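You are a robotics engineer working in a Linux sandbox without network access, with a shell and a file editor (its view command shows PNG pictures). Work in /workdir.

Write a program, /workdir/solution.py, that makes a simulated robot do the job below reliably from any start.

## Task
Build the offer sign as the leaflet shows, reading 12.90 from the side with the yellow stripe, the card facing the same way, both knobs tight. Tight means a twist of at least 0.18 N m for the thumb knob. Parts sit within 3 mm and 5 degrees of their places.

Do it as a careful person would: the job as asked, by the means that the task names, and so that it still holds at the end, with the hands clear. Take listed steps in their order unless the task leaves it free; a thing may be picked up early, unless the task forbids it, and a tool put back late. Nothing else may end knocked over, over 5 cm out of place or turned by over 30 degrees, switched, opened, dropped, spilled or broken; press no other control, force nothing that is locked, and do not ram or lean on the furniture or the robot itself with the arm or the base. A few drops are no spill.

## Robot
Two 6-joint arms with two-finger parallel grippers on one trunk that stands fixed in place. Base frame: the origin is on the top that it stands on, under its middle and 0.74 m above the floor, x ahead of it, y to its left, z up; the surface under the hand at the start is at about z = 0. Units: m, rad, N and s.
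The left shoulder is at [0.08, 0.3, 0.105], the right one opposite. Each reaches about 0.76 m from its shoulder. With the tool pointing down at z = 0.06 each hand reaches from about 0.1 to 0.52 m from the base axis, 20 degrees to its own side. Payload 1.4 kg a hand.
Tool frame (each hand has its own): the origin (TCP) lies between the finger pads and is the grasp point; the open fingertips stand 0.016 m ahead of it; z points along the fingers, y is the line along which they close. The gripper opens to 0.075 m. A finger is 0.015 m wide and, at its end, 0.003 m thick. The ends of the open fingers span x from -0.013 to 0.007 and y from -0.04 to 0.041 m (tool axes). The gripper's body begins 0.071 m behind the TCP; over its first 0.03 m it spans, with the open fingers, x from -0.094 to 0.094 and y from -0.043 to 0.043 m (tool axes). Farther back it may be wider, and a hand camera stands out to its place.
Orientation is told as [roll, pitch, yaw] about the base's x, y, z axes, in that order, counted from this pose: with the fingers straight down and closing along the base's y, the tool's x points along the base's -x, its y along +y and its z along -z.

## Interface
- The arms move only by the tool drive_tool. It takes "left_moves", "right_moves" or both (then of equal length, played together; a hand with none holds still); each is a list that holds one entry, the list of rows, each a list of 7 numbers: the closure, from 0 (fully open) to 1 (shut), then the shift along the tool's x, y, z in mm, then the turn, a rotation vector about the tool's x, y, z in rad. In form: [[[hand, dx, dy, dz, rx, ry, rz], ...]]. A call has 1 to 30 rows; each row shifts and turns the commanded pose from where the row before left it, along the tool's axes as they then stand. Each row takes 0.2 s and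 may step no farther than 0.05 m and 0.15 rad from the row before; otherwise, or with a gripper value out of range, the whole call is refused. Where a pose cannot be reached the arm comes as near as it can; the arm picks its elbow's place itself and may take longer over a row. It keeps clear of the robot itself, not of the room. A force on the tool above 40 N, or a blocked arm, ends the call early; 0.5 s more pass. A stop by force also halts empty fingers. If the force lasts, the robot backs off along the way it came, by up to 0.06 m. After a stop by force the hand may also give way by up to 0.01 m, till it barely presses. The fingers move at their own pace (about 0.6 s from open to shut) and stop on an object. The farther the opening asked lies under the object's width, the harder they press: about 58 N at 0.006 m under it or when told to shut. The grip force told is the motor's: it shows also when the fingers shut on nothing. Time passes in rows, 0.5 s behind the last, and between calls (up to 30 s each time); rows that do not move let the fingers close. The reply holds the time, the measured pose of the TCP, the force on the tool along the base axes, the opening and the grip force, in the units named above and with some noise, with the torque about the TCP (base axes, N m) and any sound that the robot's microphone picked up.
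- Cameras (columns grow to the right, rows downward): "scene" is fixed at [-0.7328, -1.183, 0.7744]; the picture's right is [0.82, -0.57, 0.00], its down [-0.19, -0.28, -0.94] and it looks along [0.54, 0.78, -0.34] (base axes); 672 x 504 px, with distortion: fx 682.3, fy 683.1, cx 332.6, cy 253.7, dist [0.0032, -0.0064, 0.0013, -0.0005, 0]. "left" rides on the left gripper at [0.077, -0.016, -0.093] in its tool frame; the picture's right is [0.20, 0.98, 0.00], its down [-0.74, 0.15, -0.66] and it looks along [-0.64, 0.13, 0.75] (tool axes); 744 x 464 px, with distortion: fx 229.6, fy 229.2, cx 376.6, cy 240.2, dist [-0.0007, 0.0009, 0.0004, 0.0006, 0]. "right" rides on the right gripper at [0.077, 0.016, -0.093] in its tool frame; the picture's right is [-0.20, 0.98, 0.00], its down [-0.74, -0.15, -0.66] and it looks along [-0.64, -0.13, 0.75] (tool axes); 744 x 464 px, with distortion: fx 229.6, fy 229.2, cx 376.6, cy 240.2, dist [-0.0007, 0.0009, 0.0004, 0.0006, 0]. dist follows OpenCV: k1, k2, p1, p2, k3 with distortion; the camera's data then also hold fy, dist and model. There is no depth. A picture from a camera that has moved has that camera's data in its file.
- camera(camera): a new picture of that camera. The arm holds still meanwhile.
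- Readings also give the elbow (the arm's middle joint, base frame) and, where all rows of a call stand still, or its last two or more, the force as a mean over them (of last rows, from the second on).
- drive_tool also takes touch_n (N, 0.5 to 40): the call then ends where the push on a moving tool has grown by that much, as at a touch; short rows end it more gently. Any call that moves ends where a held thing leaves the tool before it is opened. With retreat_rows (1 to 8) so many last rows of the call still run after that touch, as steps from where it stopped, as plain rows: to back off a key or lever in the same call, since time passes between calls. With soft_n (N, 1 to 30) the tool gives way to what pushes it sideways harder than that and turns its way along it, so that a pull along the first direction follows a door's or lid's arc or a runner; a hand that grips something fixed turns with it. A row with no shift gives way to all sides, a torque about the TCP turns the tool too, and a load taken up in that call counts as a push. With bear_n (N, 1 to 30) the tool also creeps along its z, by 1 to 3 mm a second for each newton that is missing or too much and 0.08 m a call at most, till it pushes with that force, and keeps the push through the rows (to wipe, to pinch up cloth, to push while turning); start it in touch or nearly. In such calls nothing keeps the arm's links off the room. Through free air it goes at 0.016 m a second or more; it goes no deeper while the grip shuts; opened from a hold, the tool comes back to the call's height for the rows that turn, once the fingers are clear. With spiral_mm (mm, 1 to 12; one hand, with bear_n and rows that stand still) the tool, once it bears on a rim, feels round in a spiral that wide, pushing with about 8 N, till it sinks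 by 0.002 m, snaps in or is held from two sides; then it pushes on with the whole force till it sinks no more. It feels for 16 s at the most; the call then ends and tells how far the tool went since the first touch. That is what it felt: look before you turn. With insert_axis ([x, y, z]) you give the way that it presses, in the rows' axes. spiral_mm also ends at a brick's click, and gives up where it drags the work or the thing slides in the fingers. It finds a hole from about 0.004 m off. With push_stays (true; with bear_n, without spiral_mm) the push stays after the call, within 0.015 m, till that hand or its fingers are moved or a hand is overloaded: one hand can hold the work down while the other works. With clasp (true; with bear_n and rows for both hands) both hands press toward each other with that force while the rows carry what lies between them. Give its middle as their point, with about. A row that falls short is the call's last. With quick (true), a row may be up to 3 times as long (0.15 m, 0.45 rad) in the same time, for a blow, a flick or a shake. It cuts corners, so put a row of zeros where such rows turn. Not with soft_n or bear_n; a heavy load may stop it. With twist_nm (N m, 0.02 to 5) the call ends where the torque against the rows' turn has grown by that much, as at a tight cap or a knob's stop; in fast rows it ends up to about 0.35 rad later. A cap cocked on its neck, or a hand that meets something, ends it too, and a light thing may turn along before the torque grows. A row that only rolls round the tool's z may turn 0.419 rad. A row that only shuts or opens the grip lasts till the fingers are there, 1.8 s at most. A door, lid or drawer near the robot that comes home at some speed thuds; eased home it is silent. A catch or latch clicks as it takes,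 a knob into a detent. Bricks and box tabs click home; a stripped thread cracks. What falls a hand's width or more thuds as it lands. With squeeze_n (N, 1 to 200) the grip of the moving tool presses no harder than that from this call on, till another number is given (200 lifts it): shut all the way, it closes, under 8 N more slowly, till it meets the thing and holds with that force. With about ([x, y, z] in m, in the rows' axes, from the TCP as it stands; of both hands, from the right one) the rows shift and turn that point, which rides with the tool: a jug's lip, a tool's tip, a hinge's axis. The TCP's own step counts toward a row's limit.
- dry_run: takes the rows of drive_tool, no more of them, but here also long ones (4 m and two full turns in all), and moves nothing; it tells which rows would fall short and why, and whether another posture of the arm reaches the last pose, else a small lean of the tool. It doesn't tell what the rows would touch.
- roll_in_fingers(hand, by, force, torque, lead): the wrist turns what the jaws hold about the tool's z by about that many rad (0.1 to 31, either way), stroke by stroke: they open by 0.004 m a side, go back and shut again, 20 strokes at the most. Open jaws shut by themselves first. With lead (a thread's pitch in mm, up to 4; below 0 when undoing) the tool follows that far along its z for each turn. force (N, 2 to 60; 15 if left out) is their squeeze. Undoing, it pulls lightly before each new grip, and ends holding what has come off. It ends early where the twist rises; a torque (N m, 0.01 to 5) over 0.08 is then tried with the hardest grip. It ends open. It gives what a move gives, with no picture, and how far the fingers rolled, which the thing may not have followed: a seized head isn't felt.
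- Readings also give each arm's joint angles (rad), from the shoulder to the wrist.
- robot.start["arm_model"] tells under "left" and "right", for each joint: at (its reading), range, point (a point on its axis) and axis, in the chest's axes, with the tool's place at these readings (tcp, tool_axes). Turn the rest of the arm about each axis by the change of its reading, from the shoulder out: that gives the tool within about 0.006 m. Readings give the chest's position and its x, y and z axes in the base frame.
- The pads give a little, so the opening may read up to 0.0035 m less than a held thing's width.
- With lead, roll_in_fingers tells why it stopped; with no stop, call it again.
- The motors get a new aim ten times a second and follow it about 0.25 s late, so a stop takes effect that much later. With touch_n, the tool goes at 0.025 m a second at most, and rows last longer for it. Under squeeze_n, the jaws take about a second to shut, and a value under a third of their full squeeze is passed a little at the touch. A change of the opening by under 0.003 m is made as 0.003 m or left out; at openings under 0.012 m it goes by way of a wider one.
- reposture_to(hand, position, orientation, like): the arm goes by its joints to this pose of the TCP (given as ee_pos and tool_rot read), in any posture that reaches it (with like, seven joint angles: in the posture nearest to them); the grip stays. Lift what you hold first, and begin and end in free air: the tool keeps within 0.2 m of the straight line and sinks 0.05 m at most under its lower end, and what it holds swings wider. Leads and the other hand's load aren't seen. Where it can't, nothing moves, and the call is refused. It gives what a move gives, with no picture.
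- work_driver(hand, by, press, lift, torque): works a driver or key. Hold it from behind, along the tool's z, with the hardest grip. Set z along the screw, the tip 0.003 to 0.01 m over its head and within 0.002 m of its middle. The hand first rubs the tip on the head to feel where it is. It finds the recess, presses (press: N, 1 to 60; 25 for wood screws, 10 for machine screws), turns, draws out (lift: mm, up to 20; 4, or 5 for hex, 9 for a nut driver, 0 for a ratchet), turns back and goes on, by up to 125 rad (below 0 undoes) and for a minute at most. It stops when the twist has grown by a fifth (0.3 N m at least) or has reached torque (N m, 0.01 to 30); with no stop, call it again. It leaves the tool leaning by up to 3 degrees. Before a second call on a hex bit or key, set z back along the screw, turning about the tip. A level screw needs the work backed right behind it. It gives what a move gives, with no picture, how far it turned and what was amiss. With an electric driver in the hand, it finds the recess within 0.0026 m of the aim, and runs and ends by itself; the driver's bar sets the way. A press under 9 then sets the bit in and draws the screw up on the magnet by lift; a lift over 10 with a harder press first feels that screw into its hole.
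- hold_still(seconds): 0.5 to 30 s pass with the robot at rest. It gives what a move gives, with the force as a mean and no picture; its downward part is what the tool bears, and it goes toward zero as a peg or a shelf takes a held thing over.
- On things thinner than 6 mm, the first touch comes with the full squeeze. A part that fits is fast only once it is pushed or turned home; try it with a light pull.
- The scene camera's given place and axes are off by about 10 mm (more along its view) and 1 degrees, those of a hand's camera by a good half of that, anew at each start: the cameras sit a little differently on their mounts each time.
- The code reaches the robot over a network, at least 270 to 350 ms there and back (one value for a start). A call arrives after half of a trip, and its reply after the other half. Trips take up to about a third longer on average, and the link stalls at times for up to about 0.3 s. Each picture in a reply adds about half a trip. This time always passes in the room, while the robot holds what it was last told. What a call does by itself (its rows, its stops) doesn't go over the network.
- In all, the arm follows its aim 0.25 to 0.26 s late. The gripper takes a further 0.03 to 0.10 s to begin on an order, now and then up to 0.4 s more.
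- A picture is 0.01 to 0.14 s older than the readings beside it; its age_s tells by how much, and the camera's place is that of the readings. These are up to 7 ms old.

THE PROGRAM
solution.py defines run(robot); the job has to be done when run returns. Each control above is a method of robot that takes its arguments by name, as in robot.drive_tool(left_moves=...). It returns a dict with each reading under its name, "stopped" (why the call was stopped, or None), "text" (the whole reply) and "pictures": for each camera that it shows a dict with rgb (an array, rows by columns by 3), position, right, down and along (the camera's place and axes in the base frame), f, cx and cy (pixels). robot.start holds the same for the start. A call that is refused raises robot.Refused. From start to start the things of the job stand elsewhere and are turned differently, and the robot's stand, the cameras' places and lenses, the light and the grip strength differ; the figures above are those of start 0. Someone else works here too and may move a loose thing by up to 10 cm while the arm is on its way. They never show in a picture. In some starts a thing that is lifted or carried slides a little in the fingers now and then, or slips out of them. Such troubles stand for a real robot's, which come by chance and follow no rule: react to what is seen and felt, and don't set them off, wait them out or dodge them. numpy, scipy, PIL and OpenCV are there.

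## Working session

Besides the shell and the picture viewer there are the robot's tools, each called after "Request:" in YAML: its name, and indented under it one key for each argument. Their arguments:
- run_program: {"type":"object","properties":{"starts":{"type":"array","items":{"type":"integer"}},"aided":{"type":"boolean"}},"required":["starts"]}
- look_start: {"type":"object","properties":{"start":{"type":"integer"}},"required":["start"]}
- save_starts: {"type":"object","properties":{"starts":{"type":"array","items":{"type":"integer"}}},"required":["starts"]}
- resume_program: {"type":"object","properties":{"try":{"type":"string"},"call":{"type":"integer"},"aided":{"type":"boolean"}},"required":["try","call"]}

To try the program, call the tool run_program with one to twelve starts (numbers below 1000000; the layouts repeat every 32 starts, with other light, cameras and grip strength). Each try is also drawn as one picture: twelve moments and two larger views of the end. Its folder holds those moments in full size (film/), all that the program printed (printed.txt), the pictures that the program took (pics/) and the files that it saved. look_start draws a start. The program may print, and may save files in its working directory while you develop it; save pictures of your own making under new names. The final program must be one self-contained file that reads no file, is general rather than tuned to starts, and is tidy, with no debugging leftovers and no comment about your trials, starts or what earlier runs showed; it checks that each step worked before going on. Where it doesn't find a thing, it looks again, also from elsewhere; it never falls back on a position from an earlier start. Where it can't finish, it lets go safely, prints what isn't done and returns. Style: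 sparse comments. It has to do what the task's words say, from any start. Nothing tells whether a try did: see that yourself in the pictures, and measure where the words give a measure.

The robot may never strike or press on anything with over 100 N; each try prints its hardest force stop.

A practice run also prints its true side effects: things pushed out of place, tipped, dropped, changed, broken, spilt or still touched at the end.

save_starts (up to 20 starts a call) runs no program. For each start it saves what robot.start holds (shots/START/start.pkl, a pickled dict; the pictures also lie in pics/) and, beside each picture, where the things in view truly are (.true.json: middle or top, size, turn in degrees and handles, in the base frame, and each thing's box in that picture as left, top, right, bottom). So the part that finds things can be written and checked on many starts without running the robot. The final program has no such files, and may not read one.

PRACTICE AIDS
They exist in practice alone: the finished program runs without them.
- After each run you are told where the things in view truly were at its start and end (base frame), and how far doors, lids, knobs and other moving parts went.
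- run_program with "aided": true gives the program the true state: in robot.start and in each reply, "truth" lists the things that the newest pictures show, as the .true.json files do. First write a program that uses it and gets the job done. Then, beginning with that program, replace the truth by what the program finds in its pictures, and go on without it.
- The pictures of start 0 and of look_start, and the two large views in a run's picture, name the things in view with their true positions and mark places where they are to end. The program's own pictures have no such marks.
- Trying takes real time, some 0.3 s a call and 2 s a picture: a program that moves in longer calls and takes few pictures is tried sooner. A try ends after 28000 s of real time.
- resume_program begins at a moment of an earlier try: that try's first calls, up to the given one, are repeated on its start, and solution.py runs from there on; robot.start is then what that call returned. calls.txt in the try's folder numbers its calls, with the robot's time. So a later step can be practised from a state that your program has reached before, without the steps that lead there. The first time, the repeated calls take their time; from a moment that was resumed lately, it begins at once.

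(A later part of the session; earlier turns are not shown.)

```bash
cd /workdir && cat src/c_shapes.py src/d_picture.py; ls dev data
```

```text
# ---------------------------------------------------------------- the parts' shapes

DARK, WHITE, RED, YELLOW, GREEN, WOOD, METAL = range(7)
QUARTER = np.pi / 2
UPRIGHT = np.eye(3)[None]
SPOKES, FACETS = rot(2, (np.arange(24) + [[0], [0.5]]) * np.pi / 12)[..., 0]


class Shape:
    """Edges to be found in pictures, boxes to keep clear of, and a coloured skin.

    It is given in mm with z from the foot, and kept in m about its middle. x runs along
    the part, and its printed side faces -y.
    """

    def __init__(self, size, colour):
        self.size, self.colour = np.array(size) * MM, colour
        self.edges, self.boxes = np.zeros((0, 13)), np.zeros((0, 6))
        self.skin, self.halo = np.zeros((0, 7)), np.zeros((0, 10))
        self.badge = None

    def point(self, p):
        return np.asarray(p, float) * MM - self.size[2] / 2 * EZ

    def edge(self, a, b, face, other, outline_only=False):
        self.edges = np.vstack([self.edges, np.r_[self.point(a), self.point(b), face, other, outline_only]])

    def box(self, size, at=(0, 0, 0), edges=True, foot=True, painted=True, solid=True):
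        half = np.array(size) / 2
        middle = at + half[2] * EZ
        if solid:
            self.boxes = np.vstack([self.boxes, np.r_[self.point(middle), half * MM]])
        for i, j, k in ((0, 1, 2), (1, 2, 0), (2, 0, 1)):
            u, v, w = np.eye(3)[[i, j, k]]
            for a, b in grid([-1, 1], [-1, 1]):
                centre = middle + a * half[i] * u + b * half[j] * v
                if edges and (foot or centre[2] > at[2]):
                    self.edge(centre - half[k] * w, centre + half[k] * w, a * u, b * v)
                for t in spaced(size[k], 30, 2) if painted else ():
                    p = self.point(centre + 5 * (a * u + b * v) + t * w)
                    self.halo = np.vstack([self.halo, np.r_[p, a * u, b * v, min(size[k] / 2, 30)]])
            for a in (-1, 1) if painted else ():
                face = self.spots(middle + a * half[k] * w, size[i] * u, size[j] * v, a * w)
                self.skin = np.vstack([self.skin, face])
        return self

    def spots(self, middle, u, v, face):
        steps = grid(*(np.linspace(-1, 1, max(round(n / 24), 1 + (n > 10) + (n > 26))) * (n > 10) * (n / 2 - 3.5)
                       for n in (norm(u), norm(v))))
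        area = norm(u) * norm(v) / len(steps)
        return np.array([np.r_[self.point(middle + a * unit(u) + b * unit(v)), face, area] for a, b in steps])

    def loop(self, corners, face):
        for a, b in zip(corners, np.roll(corners, -1, 0)):
            self.edge(a, b, face, face)
        return self

    def patch(self, middle, size, face=EZ, colour=None):
        u, v = size[0] * EX, size[1] * np.cross(face, EX)
        if colour is not None:
            kept = (self.skin[:, 3:6] @ face < 0.5) | (
                abs((self.skin[:, :3] - self.point(middle)) @ unit(np.array([u, v])).T)
                > (np.array(size) / 2 + 2) * MM).any(1)
            self.skin = self.skin[kept]
            self.badge = colour, self.spots(middle, u, v, face)
        return self.loop([middle + (a * u + b * v) / 2 for a, b in ((-1, -1), (1, -1), (1, 1), (-1, 1))], face)

    def rod(self, radius, foot, top):
        for spoke, before, after in zip(SPOKES, np.roll(FACETS, 1, 0), FACETS):
            self.edge(radius * spoke + foot * EZ, radius * spoke + top * EZ, before, after, outline_only=True)
        return self

    def ring(self, radius, z, face):
        for a, b, facet in zip(SPOKES, np.roll(SPOKES, -1, 0), FACETS):
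            self.edge(radius * a + z * EZ, radius * b + z * EZ, facet, face)
        return self

    @cached_property
    def rim(self):
        """Points all over the shape's edges, to test it against obstacles while it is carried."""
        return np.vstack([box[:3] + grid(*(np.linspace(-h, h, int(h / 0.011) + 2) for h in box[3:]))
                          for box in self.boxes])

    @cached_property
    def dashes(self):
        """The edges cut into short pieces, each given by its middle and its run in place of its ends."""
        pieces = []
        for a, b, rest in zip(*np.split(self.edges, [3, 6], 1)):
            steps = spaced(1, max(self.size.max() / 8, 0.015) / norm(b - a), 1)
            pieces += [np.r_[a + (t + 0.5) * (b - a), (b - a) / len(steps), rest] for t in steps]
        return np.array(pieces, np.float32)

    @cached_property
    def weight(self):
        return 9.81 * (2400 if self.colour == METAL else 850) * 8 * self.boxes[:, 3:].prod(1).sum()

    def resting(self, turns):
        """The shape's poses on the table, turned as given."""
        return frame(-(turns[..., 2, :] @ self.edges[:, :3].T).min(-1, keepdims=True) * EZ, turns)


def spaced(length, step, least):
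    count = max(round(length / step), least)
    return ((np.arange(count) + 0.5) / count - 0.5) * length


def rail(height, colour):
    return Shape((236, 24, height), colour).box((236, 24, height))


SPAN = 100
BASE = Shape((260, 96, 36), DARK).box((260, 96, 12)).patch((0, -35, 15), (121, 17), EZ, YELLOW)
TILE_RAIL = rail(14, RED).patch((0, 0, 14), (160, 15))
CARD_RAIL = rail(20, WHITE).patch((0, 0, 20), (171, 4.6)).patch((0, 0, 0), (160, 15), -EZ)
TOP_RAIL = rail(12, DARK).patch((0, 0, 0), (171, 4.6), -EZ)
for end in (-SPAN, SPAN):
    BASE.box((26, 26, 24), (end, 0, 12), foot=False, painted=False).patch((end, 0, 36), (12.8, 12.8))
    TILE_RAIL.patch((end, 0, 14), (12.7, 12.7)).patch((end, 0, 0), (12.7, 12.7), -EZ)
    CARD_RAIL.patch((end, 0, 20), (12.8, 12.8)).patch((end, 0, 0), (12.8, 12.8), -EZ)
    TOP_RAIL.loop(3.75 * SPOKES[::3] + (end, 0, 12), EZ).loop(3.75 * SPOKES[::3] + (end, 0, 0), -EZ)
POST = (Shape((20, 20, 170), METAL).box((12, 12, 148)).box((20, 20, 4), (0, 0, 22), painted=False)
        .rod(3, 148, 170).ring(3, 170, EZ).box((5, 5, 22), (0, 0, 148), edges=False, painted=False))
HOLDER = Shape((200, 80, 24), WOOD).box((200, 80, 24))
CARD = Shape((170, 4, 62), WHITE).box((170, 4, 62)).patch((-55, -2, 30.5), (50, 49), -EY, GREEN)
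KNOB = (Shape((28, 28, 20), DARK).box((23, 23, 14), (0, 0, 6), edges=False, solid=False)
        .ring(12.5, 20, EZ).rod(13.8, 6.5, 18).ring(13.5, 6, -EZ).rod(7.5, 0, 6).ring(7.2, 0, -EZ).loop(3 * SPOKES[::3], -EZ))
for size, z in (((18, 18, 13), 6.5), ((25, 9, 13), 6.5), ((9, 25, 13), 6.5), ((10, 10, 6.5), 0)):
    KNOB.box(size, (0, 0, z), edges=False, painted=False)
TILE_WIDTHS = {"1": 31, "2": 35, ".": 17, "9": 36, "0": 37, "3": 34, "6": 36}
TILES = {mark: Shape((width, 14, 50), YELLOW).box((width, 14, 50)) for mark, width in TILE_WIDTHS.items()}
LEAFLET = (Shape((420, 2, 297), WHITE).box((420, 2, 297)).patch((100.5, -1, 47), (181, 65), -EY, DARK)
           .box((420, 70, 200), (0, 36, 0), edges=False, painted=False))
LEAFLET_LEAN = rot(0, -0.47)
HALF_TURNS = np.array([np.eye(3), rot(0, np.pi), rot(1, np.pi), rot(2, np.pi)])


def rests_of(shape):
    """The turns in which a shape may be found on the table, but for its yaw and for half turns."""
    if shape is POST:
        return rot(1, np.array([QUARTER]))
    if shape is CARD:
        return rot(0, np.array([-QUARTER]))
    if shape is KNOB:
        return rot(0, np.array([0, 0.75, QUARTER, np.pi]))
    if shape in TILES.values():
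        return np.array([np.eye(3), rot(0, -QUARTER), rot(1, QUARTER)])
    return UPRIGHT if shape is HOLDER else rot(0, np.array([0, QUARTER]))


def stances_of(shape):
    """The turns in which a shape may be set down: the usual ones, and all."""
    turns = rests_of(shape)[:, None] @ HALF_TURNS
    return turns[0, turns[0, :, 2, 2] > -0.5], turns[abs(turns[..., 2, :]).max(-1) > 0.99]


def nearest_rest(shape, T):
    """The pose flat on the table that is most like T."""
    if shape is KNOB:
        T = T @ frame(R=rot(2, np.arctan2(-T[2, 0], T[2, 1])))
    rests = shape.resting(np.vstack(rests_of(shape)[:, None] @ HALF_TURNS))
    rest = rests[(rests[:, 2, :3] @ T[2, :3]).argmax()]
    return frame(pos(T) * [1, 1, 0], rot(2, yaw_of(T @ inv(rest)))) @ rest


def open_fingers(side):
    """The edges of the open fingers that stand out against the room in the hand's own camera."""
    shape, toward_lens = Shape((0, 0, 0), METAL), unit(np.array([0.7, 0, -0.7]))
    lines = [(k, a, b) for k in (-1, 1) for a, b in (((7, 2.85, 15), (7, 7.63, -12)),
                                                     ((7, 7.63, -12), (7, 23, -48.7)),
                                                     ((-7.1, 0, 14.2), (-54.1, 2.36, -41.6)))]
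    lines += [(1, (6, 0, 15.7), (-6, 0, 14.3)), (-1, (4, 24.4, -62.6), (-27, 24.4, -62.6)),
              (1, (4, 26, -68.8), (-18, 26, -68.8))]
    for k, *ends in lines:
        a, b = (np.array(ends) + [0, 37.45, 0]) * [1, k * side, 1]
        shape.edge(a, b, toward_lens, toward_lens)
    return shape
# ---------------------------------------------------------------- pictures

class Picture:
    """One picture of a hand's camera, with the arm's state when it was taken."""

    def __init__(self, arm, arms, shot):
        self.arm, self.q, self.way, self.gap = arm, arm.q.copy(), arm.way.copy(), arm.gap
        self.rgb = np.asarray(shot["rgb"])
        self.focal = np.array([shot["f"], shot.get("fy", shot["f"])])
        self.centre = np.array([shot["cx"], shot["cy"]])
        self.dist = shot.get("dist", [0] * 5)
        balls = [np.column_stack(other.balls(other.q, other.gap)) for other in arms]
        self.balls = np.vstack([b[-LIMB_BALLS:] if other is arm else b for b, other in zip(balls, arms)])
        self.last = np.array(self.rgb.shape[1::-1]) - 1

    def tool(self):
        return self.arm.tool(self.q, self.way)

    def pose(self):
        return self.tool() @ self.arm.lens()

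    def pixels(self, seen):
        """Where points, given in the camera's axes, show; those behind it fall far outside."""
        ahead = np.maximum(seen[..., 2], 1e-3)
        x, y = np.clip(seen[..., 0] / ahead, -4, 4), np.clip(seen[..., 1] / ahead, -4, 4)
        k1, k2, p1, p2 = self.dist[:4]
        r2 = np.minimum(x * x + y * y, 5)
        swell = 1 + k1 * r2 + k2 * r2 * r2
        u = x * swell + 2 * p1 * x * y + p2 * (r2 + 2 * x * x)
        v = y * swell + 2 * p2 * x * y + p1 * (r2 + 2 * y * y)
        return np.stack([np.where(seen[..., 2] > 0.01, u, 9), v], -1) * self.focal + self.centre

    def lookup(self, image, u):
        whole = np.clip(u + 0.5, 0, self.last).astype(int)
        return image[whole[..., 1], whole[..., 0]]

    def sample(self, u):
        return cv2.remap(self.rgb.astype(np.float32), u.astype(np.float32), None, cv2.INTER_LINEAR)

    def free_of_hand(self, gap):
        """1 where the camera sees past its own hand, 0 there and along the picture's border."""
        free = np.zeros(self.rgb.shape[:2], np.uint8)
        free[3:-3, 3:-3] = 1
        levels = [0.016, -0.012, -0.042, -0.053, -0.072]
        pieces = [[(x, k * (gap / 2 + t), z) for z in pair for x in (finger_back(z), 0.007)
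                   for t in (0, finger_thickness(z) + 0.001)]
                  for pair in zip(levels, levels[1:]) for k in (-1, 1)]
        pieces.append(grid([-0.07, 0.008], [-0.046, 0.046], [-0.069, -0.125]))
        pieces.append(grid([-0.03, 0.008], self.arm.side * (gap / 2 + np.array([-0.036, 0.026])), [-0.0625, -0.072]))
        for piece in pieces:
            outline = self.pixels(apply(inv(self.arm.lens()), piece))
            cv2.fillConvexPoly(free, cv2.convexHull(np.round(outline).astype(np.int32)), 0)
        return cv2.erode(free, np.ones((7, 7), np.uint8))

    @cached_property
    def free(self):
        return self.free_of_hand(self.gap)

    def on_plane(self, u, height):
        """Where the rays through pixels meet a level plane; NaN where they run upward."""
        camera = self.pose()
        rays = np.c_[(u - self.centre) / self.focal, np.ones(len(u))] @ axes(camera).T
        return pos(camera) + rays * (height - camera[2, 3]) / np.where(rays[:, 2:] < -0.02, rays[:, 2:], np.nan)

    def balanced(self):
        """The picture in multiples of the table's colour."""
        u = grid(range(8, self.last[0], 12), range(8, self.last[1], 12))
        free = self.lookup(self.free, u) > 0
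        near = free & (norm(self.on_plane(u, 0)[:, :2] - [0.2, self.pose()[1, 3]]) < 0.4)
        samples = self.lookup(self.rgb, u[near if near.sum() > 60 else free]).astype(float)
        grey = samples.std(1) < 0.2 * samples.mean(1)
        table = np.median(samples[grey] if grey.sum() > 20 else samples, 0)
        return ((self.rgb + 3.0) / (table + 3)).astype(np.float32)

    @cached_property
    def colours(self):
        """How much each pixel is of each colour, in 40ths. Dark and white only count against their surroundings."""
        r, g, b = cv2.split(cv2.GaussianBlur(self.balanced(), (0, 0), 0.6))
        light, rich = np.log((r + g + b) / 3), 1 - b / np.maximum(r, g)
        hue = (g - b) / np.maximum(r - b, 0.02)
        vivid = ramp(rich, 0.22, 0.36)
        yellow = vivid * ramp(hue, 0.6, 0.7) * ramp(hue, 1.4, 1.1)
        red = vivid * ramp(hue, 0.33, 0.22)
        printed = vivid * cv2.morphologyEx(yellow, cv2.MORPH_CLOSE, np.ones((11, 11), np.uint8))
        maps = {DARK: (1 - vivid) * np.clip(-light / 0.35, -1.5, 2.5) - vivid,
                WHITE: (1 - vivid) * np.clip(light / 0.3 + np.minimum(rich, 0.15) / 0.12, -1.5, 3) - vivid,
                RED: red * (1 - printed),
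                YELLOW: printed,
                GREEN: vivid * ramp(hue, 1.4, 2),
                WOOD: vivid * ramp(hue, 0.22, 0.33) * ramp(hue, 0.7, 0.6),
                METAL: (1 - vivid) * np.minimum(abs(light - cv2.blur(light, (41, 41))) / 0.15, 2)}
        return np.stack([np.round(40 * maps[colour]).astype(np.int8) for colour in sorted(maps)])

    def tint(self, colour, u):
        return self.lookup(self.colours[colour], u) * np.float32(1 / 40)

    @cached_property
    def window(self):
        """The part of the picture to aim things at."""
        return cv2.erode(self.free_of_hand(FULL_GAP), np.ones((25, 25), np.uint8))
data:
body.npz
camsA.pkl
camsB.pkl
layouts.json
realq.npy
s0.pkl
s1.pkl
s2.pkl
s3.pkl
s30.pkl
s4.pkl
s5.pkl
s6.pkl
s7.pkl
s8.pkl
s9.pkl

dev:
a1.py
a2.py
a3.py
a4.py
a5.py
a6.py
addlay.py
allplans.sh
bases.py
body.py
body2.py
body3.py
body4.py
both.py
both2.py
bring.py
bring2.py
camfit.py
common.py
fall.py
far.py
flip.py
k6.py
lay.py
lg.sh
lock.py
lying.py
off.py
offs.py
par.sh
plans.py
plans2.py
r_all.py
r_card.py
r_drops.py
r_droptest.py
r_flip.py
r_guard.py
r_hand.py
r_knob.py
r_knob2.py
r_post.py
r_probe.py
r_rail.py
r_settle.py
r_side.py
r_survey.py
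r_tiles.py
rec.py
reg.py
reg2.py
reg3.py
reg4.py
rel.py
routes.py
show.py
survey.py
t1.py
t2.py
t3.py
t4.py
t5.py
t6.py
v1.py
v10.py
v11.py
v12.py
v13.py
v14.py
v15.py
v16.py
v17.py
v18.py
v19.py
v2.py
v20.py
v21.py
v22.py
v3.py
v4.py
v5.py
v6.py
v7.py
v8.py
v9.py
w1.py
w2.py
w3.py
w4.py
w5.py
w6.py
w7.py
when.py
why.py
x1.py
x2.py
x3.py
y1.py
y2.py
y3.py
y4.py
y5.py
y6.py
y7.py
y8.py
z1.py
z2.py
z3.py
z4.py
z5.py
```

```bash
cd /workdir/dev && export OMP_NUM_THREADS=1 && cat > t1.py <<'E'
from off import *
run='037_start200'
j=restore(f'/workdir/runs/{run}/fail.pkl')
G=j.base.T@inv(tpose([t for t in j.truth if t['name']=='sign base'][0]))
P=apply(G,np.array([0.262,0.022,0.014]));print(P)
names=pic_names(run);ims=[]
for c,n in names.items():
    if c>866:
        p=load_pic(j,run,n)
        vis=in_sight(p,P+0.012*np.eye(3),j.boxes(j.knobs)).mean()
        u=p.pixels(apply(inv(p.pose()),P))
        if (u>0).all() and (u<p.last).all():
            im=crop(p,P,70,3);cv2.putText(im,'%d %.1f'%(c,vis),(3,14),0,.5,(0,255,255));ims.append(im)
sheet(ims,7)
E
python t1.py; cat fall.py rel.py
```

```text
[0.2506 0.0214 0.014 ]
from rel import *
CUBE_TURNS = Rotation.create_group("O").as_matrix()
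CUBE_TURNS = CUBE_TURNS[np.argsort(CUBE_TURNS[:, :, 2] @ [1, 2, 3])].reshape(6, 4, 3, 3)
P=dict(inner=.6,across=.5,base=.25,lo=25,hi=45);P.update(eval(os.environ.get('P','{}')))
class Traces:
    """How far each pixel of a picture is from an edge that no known thing explains, for each of eight slants."""

    def __init__(self, picture, view, known):
        self.picture, self.view = picture, view
        image = cv2.GaussianBlur(np.sqrt(picture.rgb.astype(np.float32) + 15), (0, 0), 0.8)
        dx, dy = (np.int16(20 * cv2.Sobel(image, -1, *order)) for order in ((1, 0), (0, 1)))
        edges = cv2.Canny(dx, dy, P['lo'], P['hi'], L2gradient=True) * view
        for thing in known:
            ends = picture.pixels(apply(inv(picture.pose()) @ thing.pose(), thing.shape.edges[:, :6].reshape(-1, 2, 3)))
            cv2.polylines(edges, ends.round().astype(np.int32), False, 0, 3)
        slant = np.angle(((dx + 1j * dy) ** 2).sum(-1)) / 2 + QUARTER
        blanks = [(edges == 0) | (abs(wrap(slant - k * np.pi / 8, np.pi)) > 0.33) for k in range(8)]
        self.apart = np.float16([cv2.distanceTransform(np.uint8(blank), cv2.DIST_L2, 3).clip(0, 99) for blank in blanks])

    def match(self, shape, poses, slack):
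        """For each pose: how much of the shape's edges lies within slack of the picture's, in lengths of its outline."""
        M = np.float32(inv(self.picture.pose()) @ poses)
        middles, runs, *faces, outline_only = np.split(shape.dashes, [3, 6, 9, 12], 1)
        first, second = (pos(inv(M)) @ face.T - (middles * face).sum(1) for face in faces)
        seen, runs = apply(M, middles), runs @ axes(M).swapaxes(-1, -2)
        runs = runs[..., :2] - seen[..., :2] * runs[..., 2:] / seen[..., 2:]
        outline = norm(runs) * (first * second < 0)
        inner = norm(runs) * ramp(np.minimum(first, second) / norm(seen), 0.05, 0.3) * (1 - outline_only.T)
        slants = np.round(np.arctan2(runs[..., 1], runs[..., 0]) * 8 / np.pi).astype(int)
        x, y = np.moveaxis(np.clip(self.picture.pixels(seen) + 0.5, 0, self.picture.last).astype(int), -1, 0)
        width = 1 + slack * self.picture.focal[0] / np.maximum(seen[..., 2], 0.05)
        along, across = (1 / (1 + (self.apart[(slants + turn) % 8, y, x] / width) ** 2) for turn in (0, 4))
        found, shown = along - P['across'] * across, self.view[y, x]
        return ((found * outline + P['inner'] * (found - P['base']) * inner) * shown).sum(1) / ((outline * shown).sum(1) + 1e-3), (outline * shown).sum(1) / outline.sum(1)
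def trace_score(shape,traces,slack,poses):
    fits,shown=np.moveaxis([t.match(shape,poses,slack) for t in traces],1,0)
    if shape.colour!=METAL:
        fits*=0.3+0.7*np.maximum([colour_match(t.picture,shape,poses,t.view)[0] for t in traces],0)
    return (fits*shown).sum(0)/(shown.sum(0)+1)*ramp(apply(poses,shape.boxes[0,:3]+shape.boxes[0,3:]*grid([-1,1],[-1,1],[-1,1]))[...,2].min(1),-.012,-.001)
def traces_of(self,pictures):
    low=[each for each in self.known() if each.pose()[2,3]<0.02]
    return {p:Traces(p,self.open_view(p,low),low) for p in pictures}
def trace(self,shape,poses,traces):
    near=[traces[p] for p in self.nearest_views(poses[0],traces,5)]
    spin=np.minimum(.012/norm(shape.size*(1-np.eye(3))),.35);T=poses[0]
    for slack,rounds in ((.003,(1.2,1,.6)),(.0004,(.6,.4,.25,.15,.1,.06))):
        T,s=climb(partial(trace_score,shape,near,slack),poses,block_diag(axes(T)*np.maximum(shape.size/12,.005),axes(T)*spin),rounds,6);poses=T[None]
    return s,T
def rummage(self, shape, traces, centre, radius):
    N=20000
    spots=centre*[1,1,0]+RNG.uniform(-radius,radius,(N,3))*[1,1,0]+RNG.choice([0,0,.012,.024],(N,1))*EZ
    turns=exp_rot(RNG.normal(size=(N,3))*RNG.uniform(0,.3,(N,1)))@rot(2,RNG.uniform(0,2*np.pi,N))@RNG.choice(rests_of(shape),N)
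    poses=shifted(shape.resting(turns),spots)
    scores=np.concatenate([trace_score(shape,traces.values(),.006,part) for part in np.array_split(poses,N//1000)])
    poses,hits=poses[np.argsort(-scores)],[]
    for _ in range(8):
        close=norm(pos(poses)-pos(poses[0]))<.02+shape.size.max()/8
        hits.append(trace(self,shape,poses[close][:30],traces));poses=poses[~close]
    return sorted(hits,key=lambda h:-h[0])
def turn(self,shape,T,traces):
    return sorted([trace(self,shape,T@frame(R=turns),traces) for turns in CUBE_TURNS],key=lambda h:-h[0])
if __name__=='__main__':
  for n in sys.argv[1:] or FALLEN:
    j=case(n);T,x=target(j);t=j.focus;B=t.T;t.T=None
    if B is not None and norm(pos(B)-pos(T))>.01: T=B
    c=pos(T)+RNG.uniform(-.07,.07,3);t0=time.time()
    f=lambda hits:' | '.join('%.2f e%.0f t%.0f'%(s,norm(pos(H)-pos(T))*1000,np.degrees(np.arccos(H[2,2])))+('' if B is None else '%+.0f'%(H[:3,2]@B[:3,2])) for s,H in hits)
    print(n,t.name,'t%d'%x['tilt'],end=' ');hits=rummage(j,t.shape,traces_of(j,j.pictures[:6]),c,.17);false=[h for h in hits if norm(pos(h[1])-pos(T))>.05]
    h2=turn(j,t.shape,hits[0][1],traces_of(j,j.nearest_views(T,j.pictures,5)))
    print(f(hits[:1]+false[:1]),' => ',f(h2[:3]),'sup %.2f'%j.support(t,h2[0][1],j.pictures,STANDING*[1,1,5,3,3,1]),'%.0fs'%(time.time()-t0),flush=True)
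from off import *
import re
def cases(runs='032'):
    for f in sorted(glob.glob(f'/workdir/runs/{runs}_start*/rel*.pkl'),key=lambda f:[int(x) for x in re.findall(r'\d+',f)]):
        yield '%s/%s'%tuple(re.findall(r'\d+',f)[1:]),f
def case(name,runs='032'):
    s,c=name.split('/');return Upk(open(f'/workdir/runs/{runs}_start{s}/rel{c}.pkl','rb')).load()
def target(j):
    """newest truth of the focused thing, in the belief's frame"""
    t=j.focus;G=j.base.T@inv(tpose([b for b in j.truth if b['name']=='sign base'][0]))
    c=[x for x in j.truth if same(t,x)]
    if t in j.tiles: c=[x for x in c if MARK[x['name'].split()[1]]==t.name[-1]]
    twins=[x for x in j.known() if x is not t and x.name==t.name]
    c=[x for x in c if all(norm(apply(G,x['centre'])-pos(w.T))>.01 for w in twins)]
    return G@tpose(c[-1]),c[-1]
FALLEN='1/175 1/486 2/193 2/248 3/171 5/149 5/170 5/351 5/384 5/527 8/189 10/227 10/319 10/344 12/246 12/350 12/416 13/234 13/254 13/359 13/407 14/161 14/289 14/438 14/476 15/246 15/283 15/431 15/475 16/233 16/268 16/375 16/500 17/165 17/299 17/407 17/444'.split()
```

View /workdir/view/a.png

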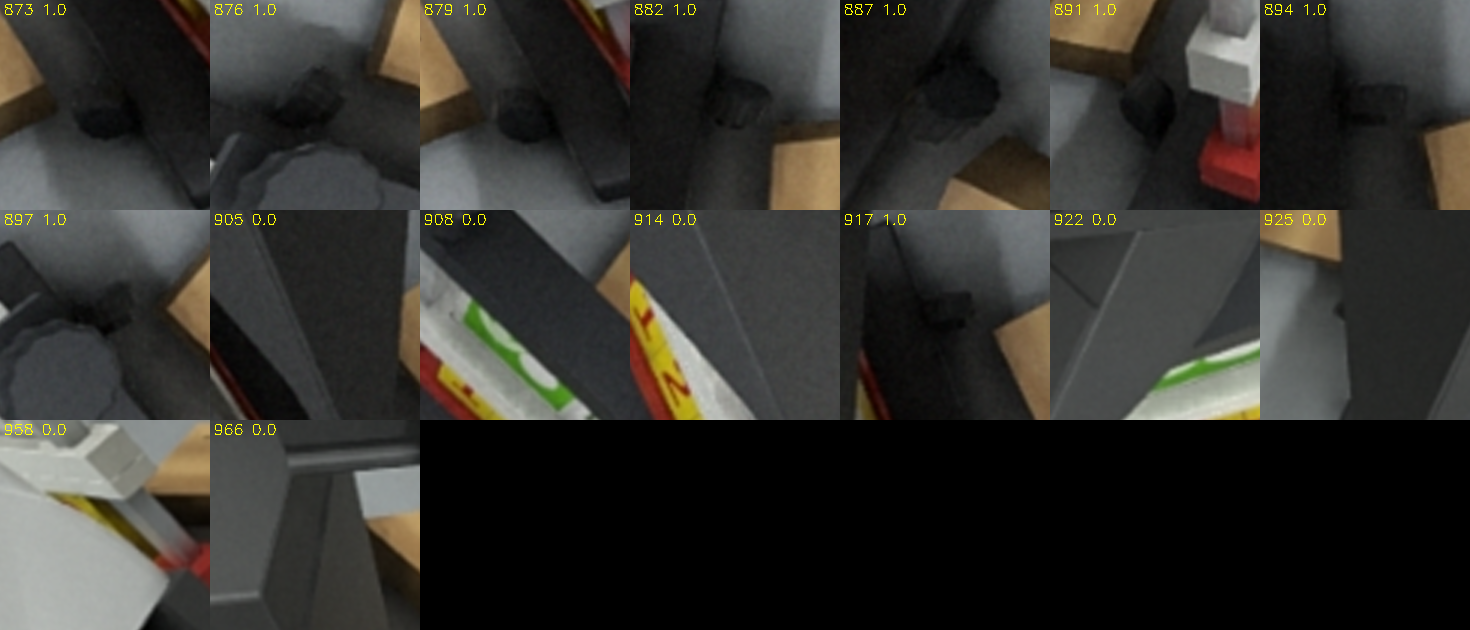

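```bash
cd /workdir/dev && export OMP_NUM_THREADS=1 && grep -v ODD ../runs/037_start198/log.txt | awk '$1>=215 && $1<=264' | cut -c1-170; grep "ODD 2[56]" ../runs/037_start198/log.txt | cut -c1-300; sed -n 255,266p ../runs/037_start198/calls.txt; cat > t1.py <<'E'
from off import *
run='037_start198'
j=restore(f'/workdir/runs/{run}/fail.pkl')
for a in j.arms:
    print(a.name,a.q,a.goal,a.gap,r1(pos(inv(j.base.T)@a.tool())))
    boxes=j.obstacles([a.held])
    print(j.gaps(a,a.goal[None],max(a.gap,FULL_GAP*(1-a.closure)),[boxes]))
    print(tightest(j,a,a.tool(),a.gap,[]))
print(LOW,HIGH)
E
python t1.py
```

```text
 215 check [ 0.9818 -1.     -1.    ] tile rail bel [-295.6, -65.5, 7.0] tilt [0.8, -1.1] yaw 70.0 err [-0.7, 0.3, 0.0] 0.0 t0
 217 check [ 0.8571 -1.     -1.    ] tile rail bel [-295.6, -65.5, 7.0] tilt [0.9, -0.9] yaw 70.0 err [-0.7, 0.3, 0.0] 0.0 t0
 219 at None tile rail bel [-295.6, -65.5, 7.0] tilt [1.0, -0.9] yaw 70.0 err [-0.7, 0.3, 0.0] 0.0 t0
 220 residual [-0.0006 -0.0004  0.0002]
 220 residual [-0.0006 -0.0004  0.0002]
 221 gap 0.0234
 223 lifted None tile rail bel [-293.5, -66.0, 31.1] tilt [-20.2, 3.7] yaw 70.1 err [-0.8, 0.5, 3.1] 0.1 t1 hand [-85.7, -0.4, -33.4]
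 225 watch 2.5675
 229 both [0.9848 0.7544] tile rail bel [-0.0, -1.1, 196.1] tilt [12.5, 7.2] yaw -0.1 err [-0.0, 0.3, 1.1] -0.1 t1 hand [-85.5, -0.3, -34.0]
 232 both [0.9701 0.7544] tile rail bel [-0.1, -1.2, 196.9] tilt [7.1, 7.6] yaw -0.3 err [-0.1, 0.2, 0.9] -0.3 t0 hand [-85.3, -0.4, -34.2]
 240 both [0.9697 0.7544] tile rail bel [-0.6, -0.9, 198.3] tilt [0.5, 1.6] yaw -0.1 err [-1.3, -0.2, 1.3] -0.1 t0 hand [-86.5, -0.3, -34.3]
 244 both [0.9848 0.75  ] tile rail bel [-0.4, -0.9, 198.3] tilt [0.9, 1.1] yaw -0.1 err [-0.4, -0.9, 1.3] -0.1 t0 hand [-85.8, 0.5, -33.9]
 248 both [0.9851 0.75  ] tile rail bel [-0.2, -0.8, 198.4] tilt [1.0, 1.2] yaw -0.0 err [-0.2, -0.8, 1.4] -0.0 t0 hand [-85.6, 0.4, -33.8]
 249 down 0.137 0.0025 tile rail bel [-0.2, 0.1, 186.5] tilt [-0.4, -3.4] yaw 0.0 err [-0.2, 0.1, 0.5] 0.0 t0 hand [-85.1, -0.5, -34.6]
 250 down 0.115 -0.0002 tile rail bel [-0.3, 0.3, 161.8] tilt [1.6, -3.4] yaw -0.1 err [-0.3, 0.3, 0.8] -0.1 t1 hand [-85.4, -0.6, -34.3]
 251 down 0.090 0.0016 tile rail bel [-1.2, 0.1, 138.6] tilt [1.7, -0.3] yaw 0.2 err [-1.2, 0.1, 0.6] 0.2 t0 hand [-86.0, -0.4, -35.0]
 252 down 0.065 0.0017 tile rail bel [-0.4, 0.7, 113.7] tilt [-0.2, 2.1] yaw -0.0 err [-0.4, 0.7, 0.7] -0.0 t0 hand [-85.4, -1.0, -34.5]
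 253 down 0.040 0.0022 tile rail bel [-0.2, 0.6, 89.2] tilt [-0.1, 5.3] yaw -0.0 err [-0.2, 0.6, 1.2] -0.0 t0 hand [-85.5, -0.9, -34.0]
 254 down 0.015 0.0037 tile rail bel [-1.5, 0.5, 65.7] tilt [0.8, 7.5] yaw 0.3 err [-1.5, 0.5, 0.7] 0.3 t0 hand [-86.3, -0.8, -35.1]
 255  wiggled 0.0025 tile rail bel [-0.2, 0.6, 64.5] tilt [-7.2, 3.5] yaw -0.1 err [-0.2, 0.6, 0.5] -0.1 t1 hand [-85.1, -0.9, -34.6]
 256 down 0.000 0.0018 tile rail bel [-0.8, 0.3, 48.8] tilt [-5.0, 8.3] yaw -0.0 err [-0.1, 1.0, 0.8] -0.0 t1 hand [-85.2, -1.3, -34.3]
 260 both [0.873] tile rail bel [-0.6, 0.0, 47.3] tilt [2.4, 1.5] yaw 0.2 err [0.1, 0.7, 0.3] 0.2 t0
 260 plan [1.3782 1.     1.     0.    ] tile . bel [189.2, 104.6, 24.9] tilt [1.1, 0.3] yaw 141.9 err [1.1, 1.4, -0.1] -0.1 t0
 264 trouble: no free way for the left arm None tile . bel [189.2, 104.6, 24.9] tilt [1.1, 0.3] yaw 141.9 err [1.1, 1.4, -0.1] -0.1 t0
 264 plan [0.377 1.    0.    0.   ] tile . bel [189.2, 104.6, 24.9] tilt [1.1, 0.3] yaw 141.9 err [1.1, 1.4, -0.1] -0.1 t0
ODD 269 ['right hand would fall short: row 10, 11, 12 (row 10: the arm would meet the other arm; short by 0.08 m and 0.105 rad; another posture of the arm reaches the last pose)']
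255 585.7 s drive_tool
256 589.2 s drive_tool
257 591.0 s drive_tool
258 593.7 s drive_tool
259 594.1 s camera
260 594.5 s camera
261 597.5 s reposture_to
262 604.4 s drive_tool
263 605.6 s drive_tool
264 607.5 s drive_tool
265 627.0 s drive_tool
266 658.9 s drive_tool
left [-0.6978  0.0851  2.0821  0.9777  0.5223 -1.6545] [-0.6978  0.0851  2.0821  0.9777  0.5223 -1.6545] 0.0294 [-93.8, 0.2, 66.7]
[[0.0084 0.0683 0.1664 0.1295 0.035 ]]
[(np.float64(7.9), 'post', [5.7, 15.9, 14.5], np.float64(1.3)), (np.float64(14.0), 'tile rail', [-5.6, -16.1, 14.5], np.float64(1.3))]
right [-1.0098 -0.442   1.3995  1.2972  0.0084  0.0068] [-1.0092 -0.4402  1.3976  1.2993  0.0079  0.0064] 0.075 [514.2, 379.2, 321.3]
[[0.035  0.2425 0.0898 0.222  0.035 ]]
[]
[-2.58  -1.535  0.035 -1.535 -1.535 -2.059] [2.58  2.059 3.054 1.535 1.535 2.059]
```

View /workdir/runs/037_start198/film.png

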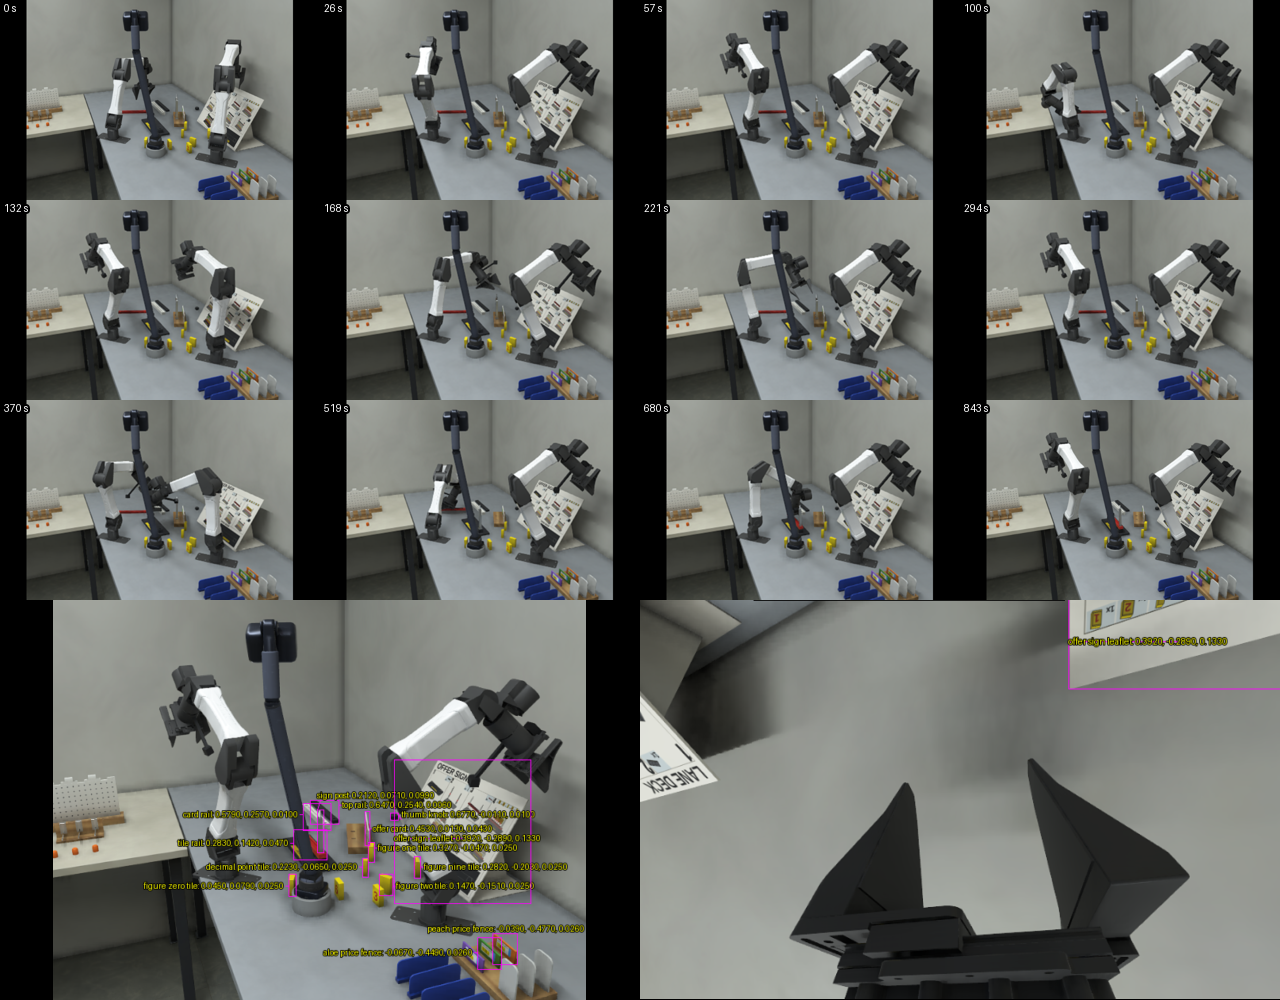

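```bash
cd /workdir && python - <<'E'
import sys;sys.path.insert(0,'tools')
from ed import *
rep('h_','''(room + 0.15 * lengths(q, ends)[..., None])''','''(room + widening * lengths(q, ends)[..., None])''')
rep('h_','''            margin, side = np.interp(attempt, [8, 70], [0.028, 0.012]), attempt % 2
''','''            margin, widening = np.interp(attempt, [8, 70], [0.028, 0.012]), np.interp(attempt, [50, 110], [0.15, 0.005])
            side = attempt % 2
''')
E
cd dev; export OMP_NUM_THREADS=1; cat > t1.py <<'E'
from off import *
run='037_start198'
j=restore(f'/workdir/runs/{run}/fail.pkl')
a=j.arms[0];print(inv(j.base.T)@a.tool())
for i in range(8):
    t=time.time()
    try:
        r=j.route(a,PARK);q=np.vstack([np.linspace(x,y,30) for x,y in zip([a.goal]+r,r)]);g=j.clearance(a,q,a.gap,j.obstacles())
        print(len(r),round(time.time()-t,1),r1(g.min()),[r1(pos(inv(j.base.T)@a.tool(x))) for x in r[:3]])
    except Trouble as e: print(e,time.time()-t)
E
python t1.py
```

```text
[[-0.8704 -0.0186 -0.4921 -0.0938]
 [-0.0149  0.9998 -0.0114  0.0002]
 [ 0.4922 -0.0026 -0.8705  0.0667]
 [ 0.      0.      0.      1.    ]]
5 4.8 8.0 [[-88.4, 0.5, 78.6], [-43.2, 10.3, 79.8], [-176.1, 129.0, 115.7]]
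3 5.1 7.9 [[-84.5, 1.5, 97.9], [51.7, 33.1, 173.9], [-177.4, -327.7, 340.6]]
3 4.8 8.0 [[-59.3, 1.8, 82.7], [-81.6, 103.1, 166.1], [-177.4, -327.7, 340.6]]
4 5.2 8.3 [[-88.6, 0.6, 87.3], [-28.8, 11.0, 83.2], [-75.4, 64.9, 251.6]]
4 4.7 8.2 [[-88.0, 0.6, 76.1], [-42.2, 8.1, 91.8], [-94.5, -48.7, 442.0]]
3 4.9 8.3 [[-40.8, -0.2, 78.1], [-29.5, -46.5, 181.5], [-177.4, -327.7, 340.6]]
3 4.4 8.4 [[-42.3, -2.3, 70.3], [-134.9, 108.1, 289.2], [-177.4, -327.7, 340.6]]
3 4.9 7.7 [[-19.8, -4.7, 133.7], [-186.9, -23.3, 344.6], [-177.4, -327.7, 340.6]]
```

```bash
cd /workdir && python - <<'E'
import sys;sys.path.insert(0,'tools')
from ed import *
rep('e_','''    def boxes(self, T=None):
        T = self.pose()''','''    def lengthwise(self, spread):
        """The covariance of a slide along its length."""
        return np.outer(*2 * [np.r_[spread * self.T[:3, 0], 0, 0, 0]])

    def boxes(self, T=None):
        T = self.pose()''')
rep('m_','''self.loosen(tile, np.outer(*2 * [np.r_[0.0015 * tile.T[:3, 0], 0, 0, 0]]))''','''self.loosen(tile, tile.lengthwise(0.0015))''')
E
cd dev; export OMP_NUM_THREADS=1; cat > t1.py <<'E'
from both import *
run='037_start189'
for call in map(int,sys.argv[1:]):
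    j,arm,t,ps=replay(run,call)
    ps=[p for p in ps if agreement(j.take_in(p,skip=[t]))>.45]
    j.loosen(t,t.scatter(IN_HAND/2,TIP));T0=t.T;sl=t.scatter(SLIDING,TIP)
    s=j.locate(t,ps,sl);sn=j.snapshot();out=[]
    for k in range(3):
        j.restore(sn);s2=j.locate(t,ps,t.scatter(IN_HAND,TIP)+t.lengthwise(t.shape.size[0]/5));out.append((np.round(s2,2).tolist(),r1(pos(inv(T0)@t.T))))
    print(call,np.round(s,2),out)
E
python t1.py $(grep " both " ../runs/037_start189/log.txt | awk '$1>590 && $1<1150 && NR%4==0 {print $1}')
```

```text
604 [0.37 0.53] [([0.91, 0.69], [-58.9, 0.2, 0.0]), ([0.91, 0.7], [-59.0, 0.2, -0.0]), ([0.91, 0.68], [-59.0, 0.5, -0.1])]
631 [0.41 0.56] [([0.34, 0.58], [-0.8, 0.1, 0.2]), ([0.73, 0.7], [-59.3, -0.5, -1.2]), ([0.35, 0.58], [-0.8, 0.1, 0.2])]
668 [0.47 0.69] [([0.76, 0.85], [-56.2, -0.2, -0.8]), ([0.43, 0.68], [-0.6, 0.1, -0.1]), ([0.76, 0.84], [-56.2, -0.2, -0.8])]
692 [0.41 0.66] [([0.66, 0.83], [-54.9, 0.2, 0.3]), ([0.66, 0.83], [-54.9, 0.2, 0.3]), ([0.69, 0.81], [-54.8, 0.1, -0.0])]
716 [0.45 0.75] [([0.42, 0.76], [-1.2, 0.0, -0.1]), ([0.42, 0.76], [-1.2, 0.0, -0.1]), ([0.76, 0.86], [-54.2, -0.5, -1.4])]
761 [0.37 0.5 ] [([0.68, 0.85], [-51.4, 0.2, -0.3]), ([0.68, 0.81], [-51.4, 0.2, -0.3]), ([0.69, 0.81], [-51.4, 0.2, -0.3])]
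786 [0.54 0.53] [([0.77, 0.86], [-51.5, 0.2, -0.3]), ([0.76, 0.87], [-51.6, 0.2, -0.3]), ([0.76, 0.86], [-51.5, 0.2, -0.3])]
821 [0.27 0.43] [([0.41, 0.89], [-46.3, -0.2, 1.5]), ([0.42, 0.89], [-46.3, -0.1, 1.5]), ([0.58, 0.81], [-45.1, -0.3, 1.3])]
842 [0.55 0.39] [([0.73, 0.84], [-45.4, -0.8, 0.8]), ([0.73, 0.84], [-45.4, -0.8, 0.8]), ([0.73, 0.84], [-45.4, -0.8, 0.8])]
871 [0.43 0.38] [([0.64, 0.83], [-46.0, 0.6, 1.3]), ([0.66, 0.82], [-46.0, 0.5, 1.3]), ([0.64, 0.83], [-46.0, 0.6, 1.3])]
913 [0.41 0.51] [([0.67, 0.82], [-46.5, 0.3, 0.3]), ([0.68, 0.82], [-46.5, 0.3, 0.4]), ([0.68, 0.82], [-46.5, 0.3, 0.4])]
938 [0.54 0.35] [([0.73, 0.83], [-43.7, -0.4, 0.4]), ([0.73, 0.84], [-43.7, -0.3, 0.3]), ([0.75, 0.85], [-43.8, -0.2, 0.2])]
970 [0.41 0.48] [([0.76, 0.88], [-45.0, -0.0, 1.0]), ([0.76, 0.88], [-45.0, -0.1, 0.9]), ([0.76, 0.88], [-44.9, 0.0, 1.0])]
994 [0.55 0.4 ] [([0.75, 0.84], [-45.8, -0.1, 0.8]), ([0.76, 0.83], [-45.7, -0.2, 0.9]), ([0.75, 0.82], [-45.4, -0.3, 1.0])]
1044 [0.41 0.6 ] [([0.83, 0.67], [-39.6, 0.2, 0.3]), ([0.75, 0.73], [-39.4, -0.1, -0.5]), ([0.73, 0.74], [-39.4, -0.1, -0.5])]
1069 [0.37 0.64] [([0.76, 0.74], [-37.0, -0.0, -0.1]), ([0.66, 0.73], [-38.0, 0.5, 0.4]), ([0.66, 0.73], [-38.0, 0.5, 0.4])]
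1090 [0.44 0.7 ] [([0.63, 0.76], [-35.4, 0.2, 0.2]), ([0.39, 0.7], [-0.0, -0.1, -0.2]), ([0.39, 0.7], [-0.0, -0.1, -0.2])]
1119 [0.3  0.71] [([0.28, 0.69], [-0.7, 0.1, 0.1]), ([0.32, 0.69], [-0.7, 0.1, 0.1]), ([0.3, 0.69], [-0.7, 0.1, 0.1])]
1146 [0.46 0.71] [([0.49, 0.71], [-0.0, -0.1, -0.2]), ([0.74, 0.73], [-33.1, 0.1, -0.2]), ([0.49, 0.71], [-0.0, -0.1, -0.2])]
```

```bash
cd /workdir/dev; export OMP_NUM_THREADS=1; cat par.sh; cat > t2.py <<'E'
from both import *
import both
run=sys.argv[1];L=looks(run);both.looks=lambda r:L
import re
for l in open(f'/workdir/runs/{run}/log.txt'):
    m=re.match(r' *(\d+) both \[(.*?)\] (\w+ rail|card) bel.* hand',l)
    if not m or min(map(float,m[2].split()),default=1)>.6: continue
    call=int(m[1]);j,arm,t,ps=replay(run,call)
    ps=[p for p in ps if agreement(j.take_in(p,skip=[t]))>.45]
    j.loosen(t,t.scatter(IN_HAND/2,TIP));sl=t.scatter(SLIDING,TIP)
    s=j.locate(t,ps,sl);sn=j.snapshot();out=[];T0=t.T
    for k in range(2):
        j.restore(sn);s2=j.locate(t,ps,t.scatter(IN_HAND,TIP)+t.lengthwise(t.shape.size[0]/5));out.append((np.round(s2,2).tolist(),r1(pos(inv(T0)@t.T))))
    print('JUMP' if max(abs(o[1][0]) for o in out)>2 else 'ok',run,call,t.name,np.round(s,2),out)
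E
bash par.sh t2.py $(ls ../runs | grep "03[57]_" | grep -v 037_start189) > /tmp/o.txt 2>&1; grep -c ^ok /tmp/o.txt; grep -v ^ok /tmp/o.txt | head -20
```

```text
# par.sh script items... : run on two cores
s=$1;shift;a=();b=();k=0;for x in "$@";do if ((k++%2));then a+=($x);else b+=($x);fi;done
export OMP_NUM_THREADS=1;python $s "${a[@]}" >/tmp/a.txt 2>&1 & python $s "${b[@]}" >/tmp/b.txt 2>&1;wait;cat /tmp/b.txt /tmp/a.txt
0
```

```bash
cd /workdir/dev; export OMP_NUM_THREADS=1; ls ../runs | grep "03[57]_" | grep -v 037_start189 | xargs -P2 -n1 python t2.py > /tmp/o.txt 2>&1; grep -c ^ok /tmp/o.txt; grep -v ^ok /tmp/o.txt | head -20
```

```text
20
```

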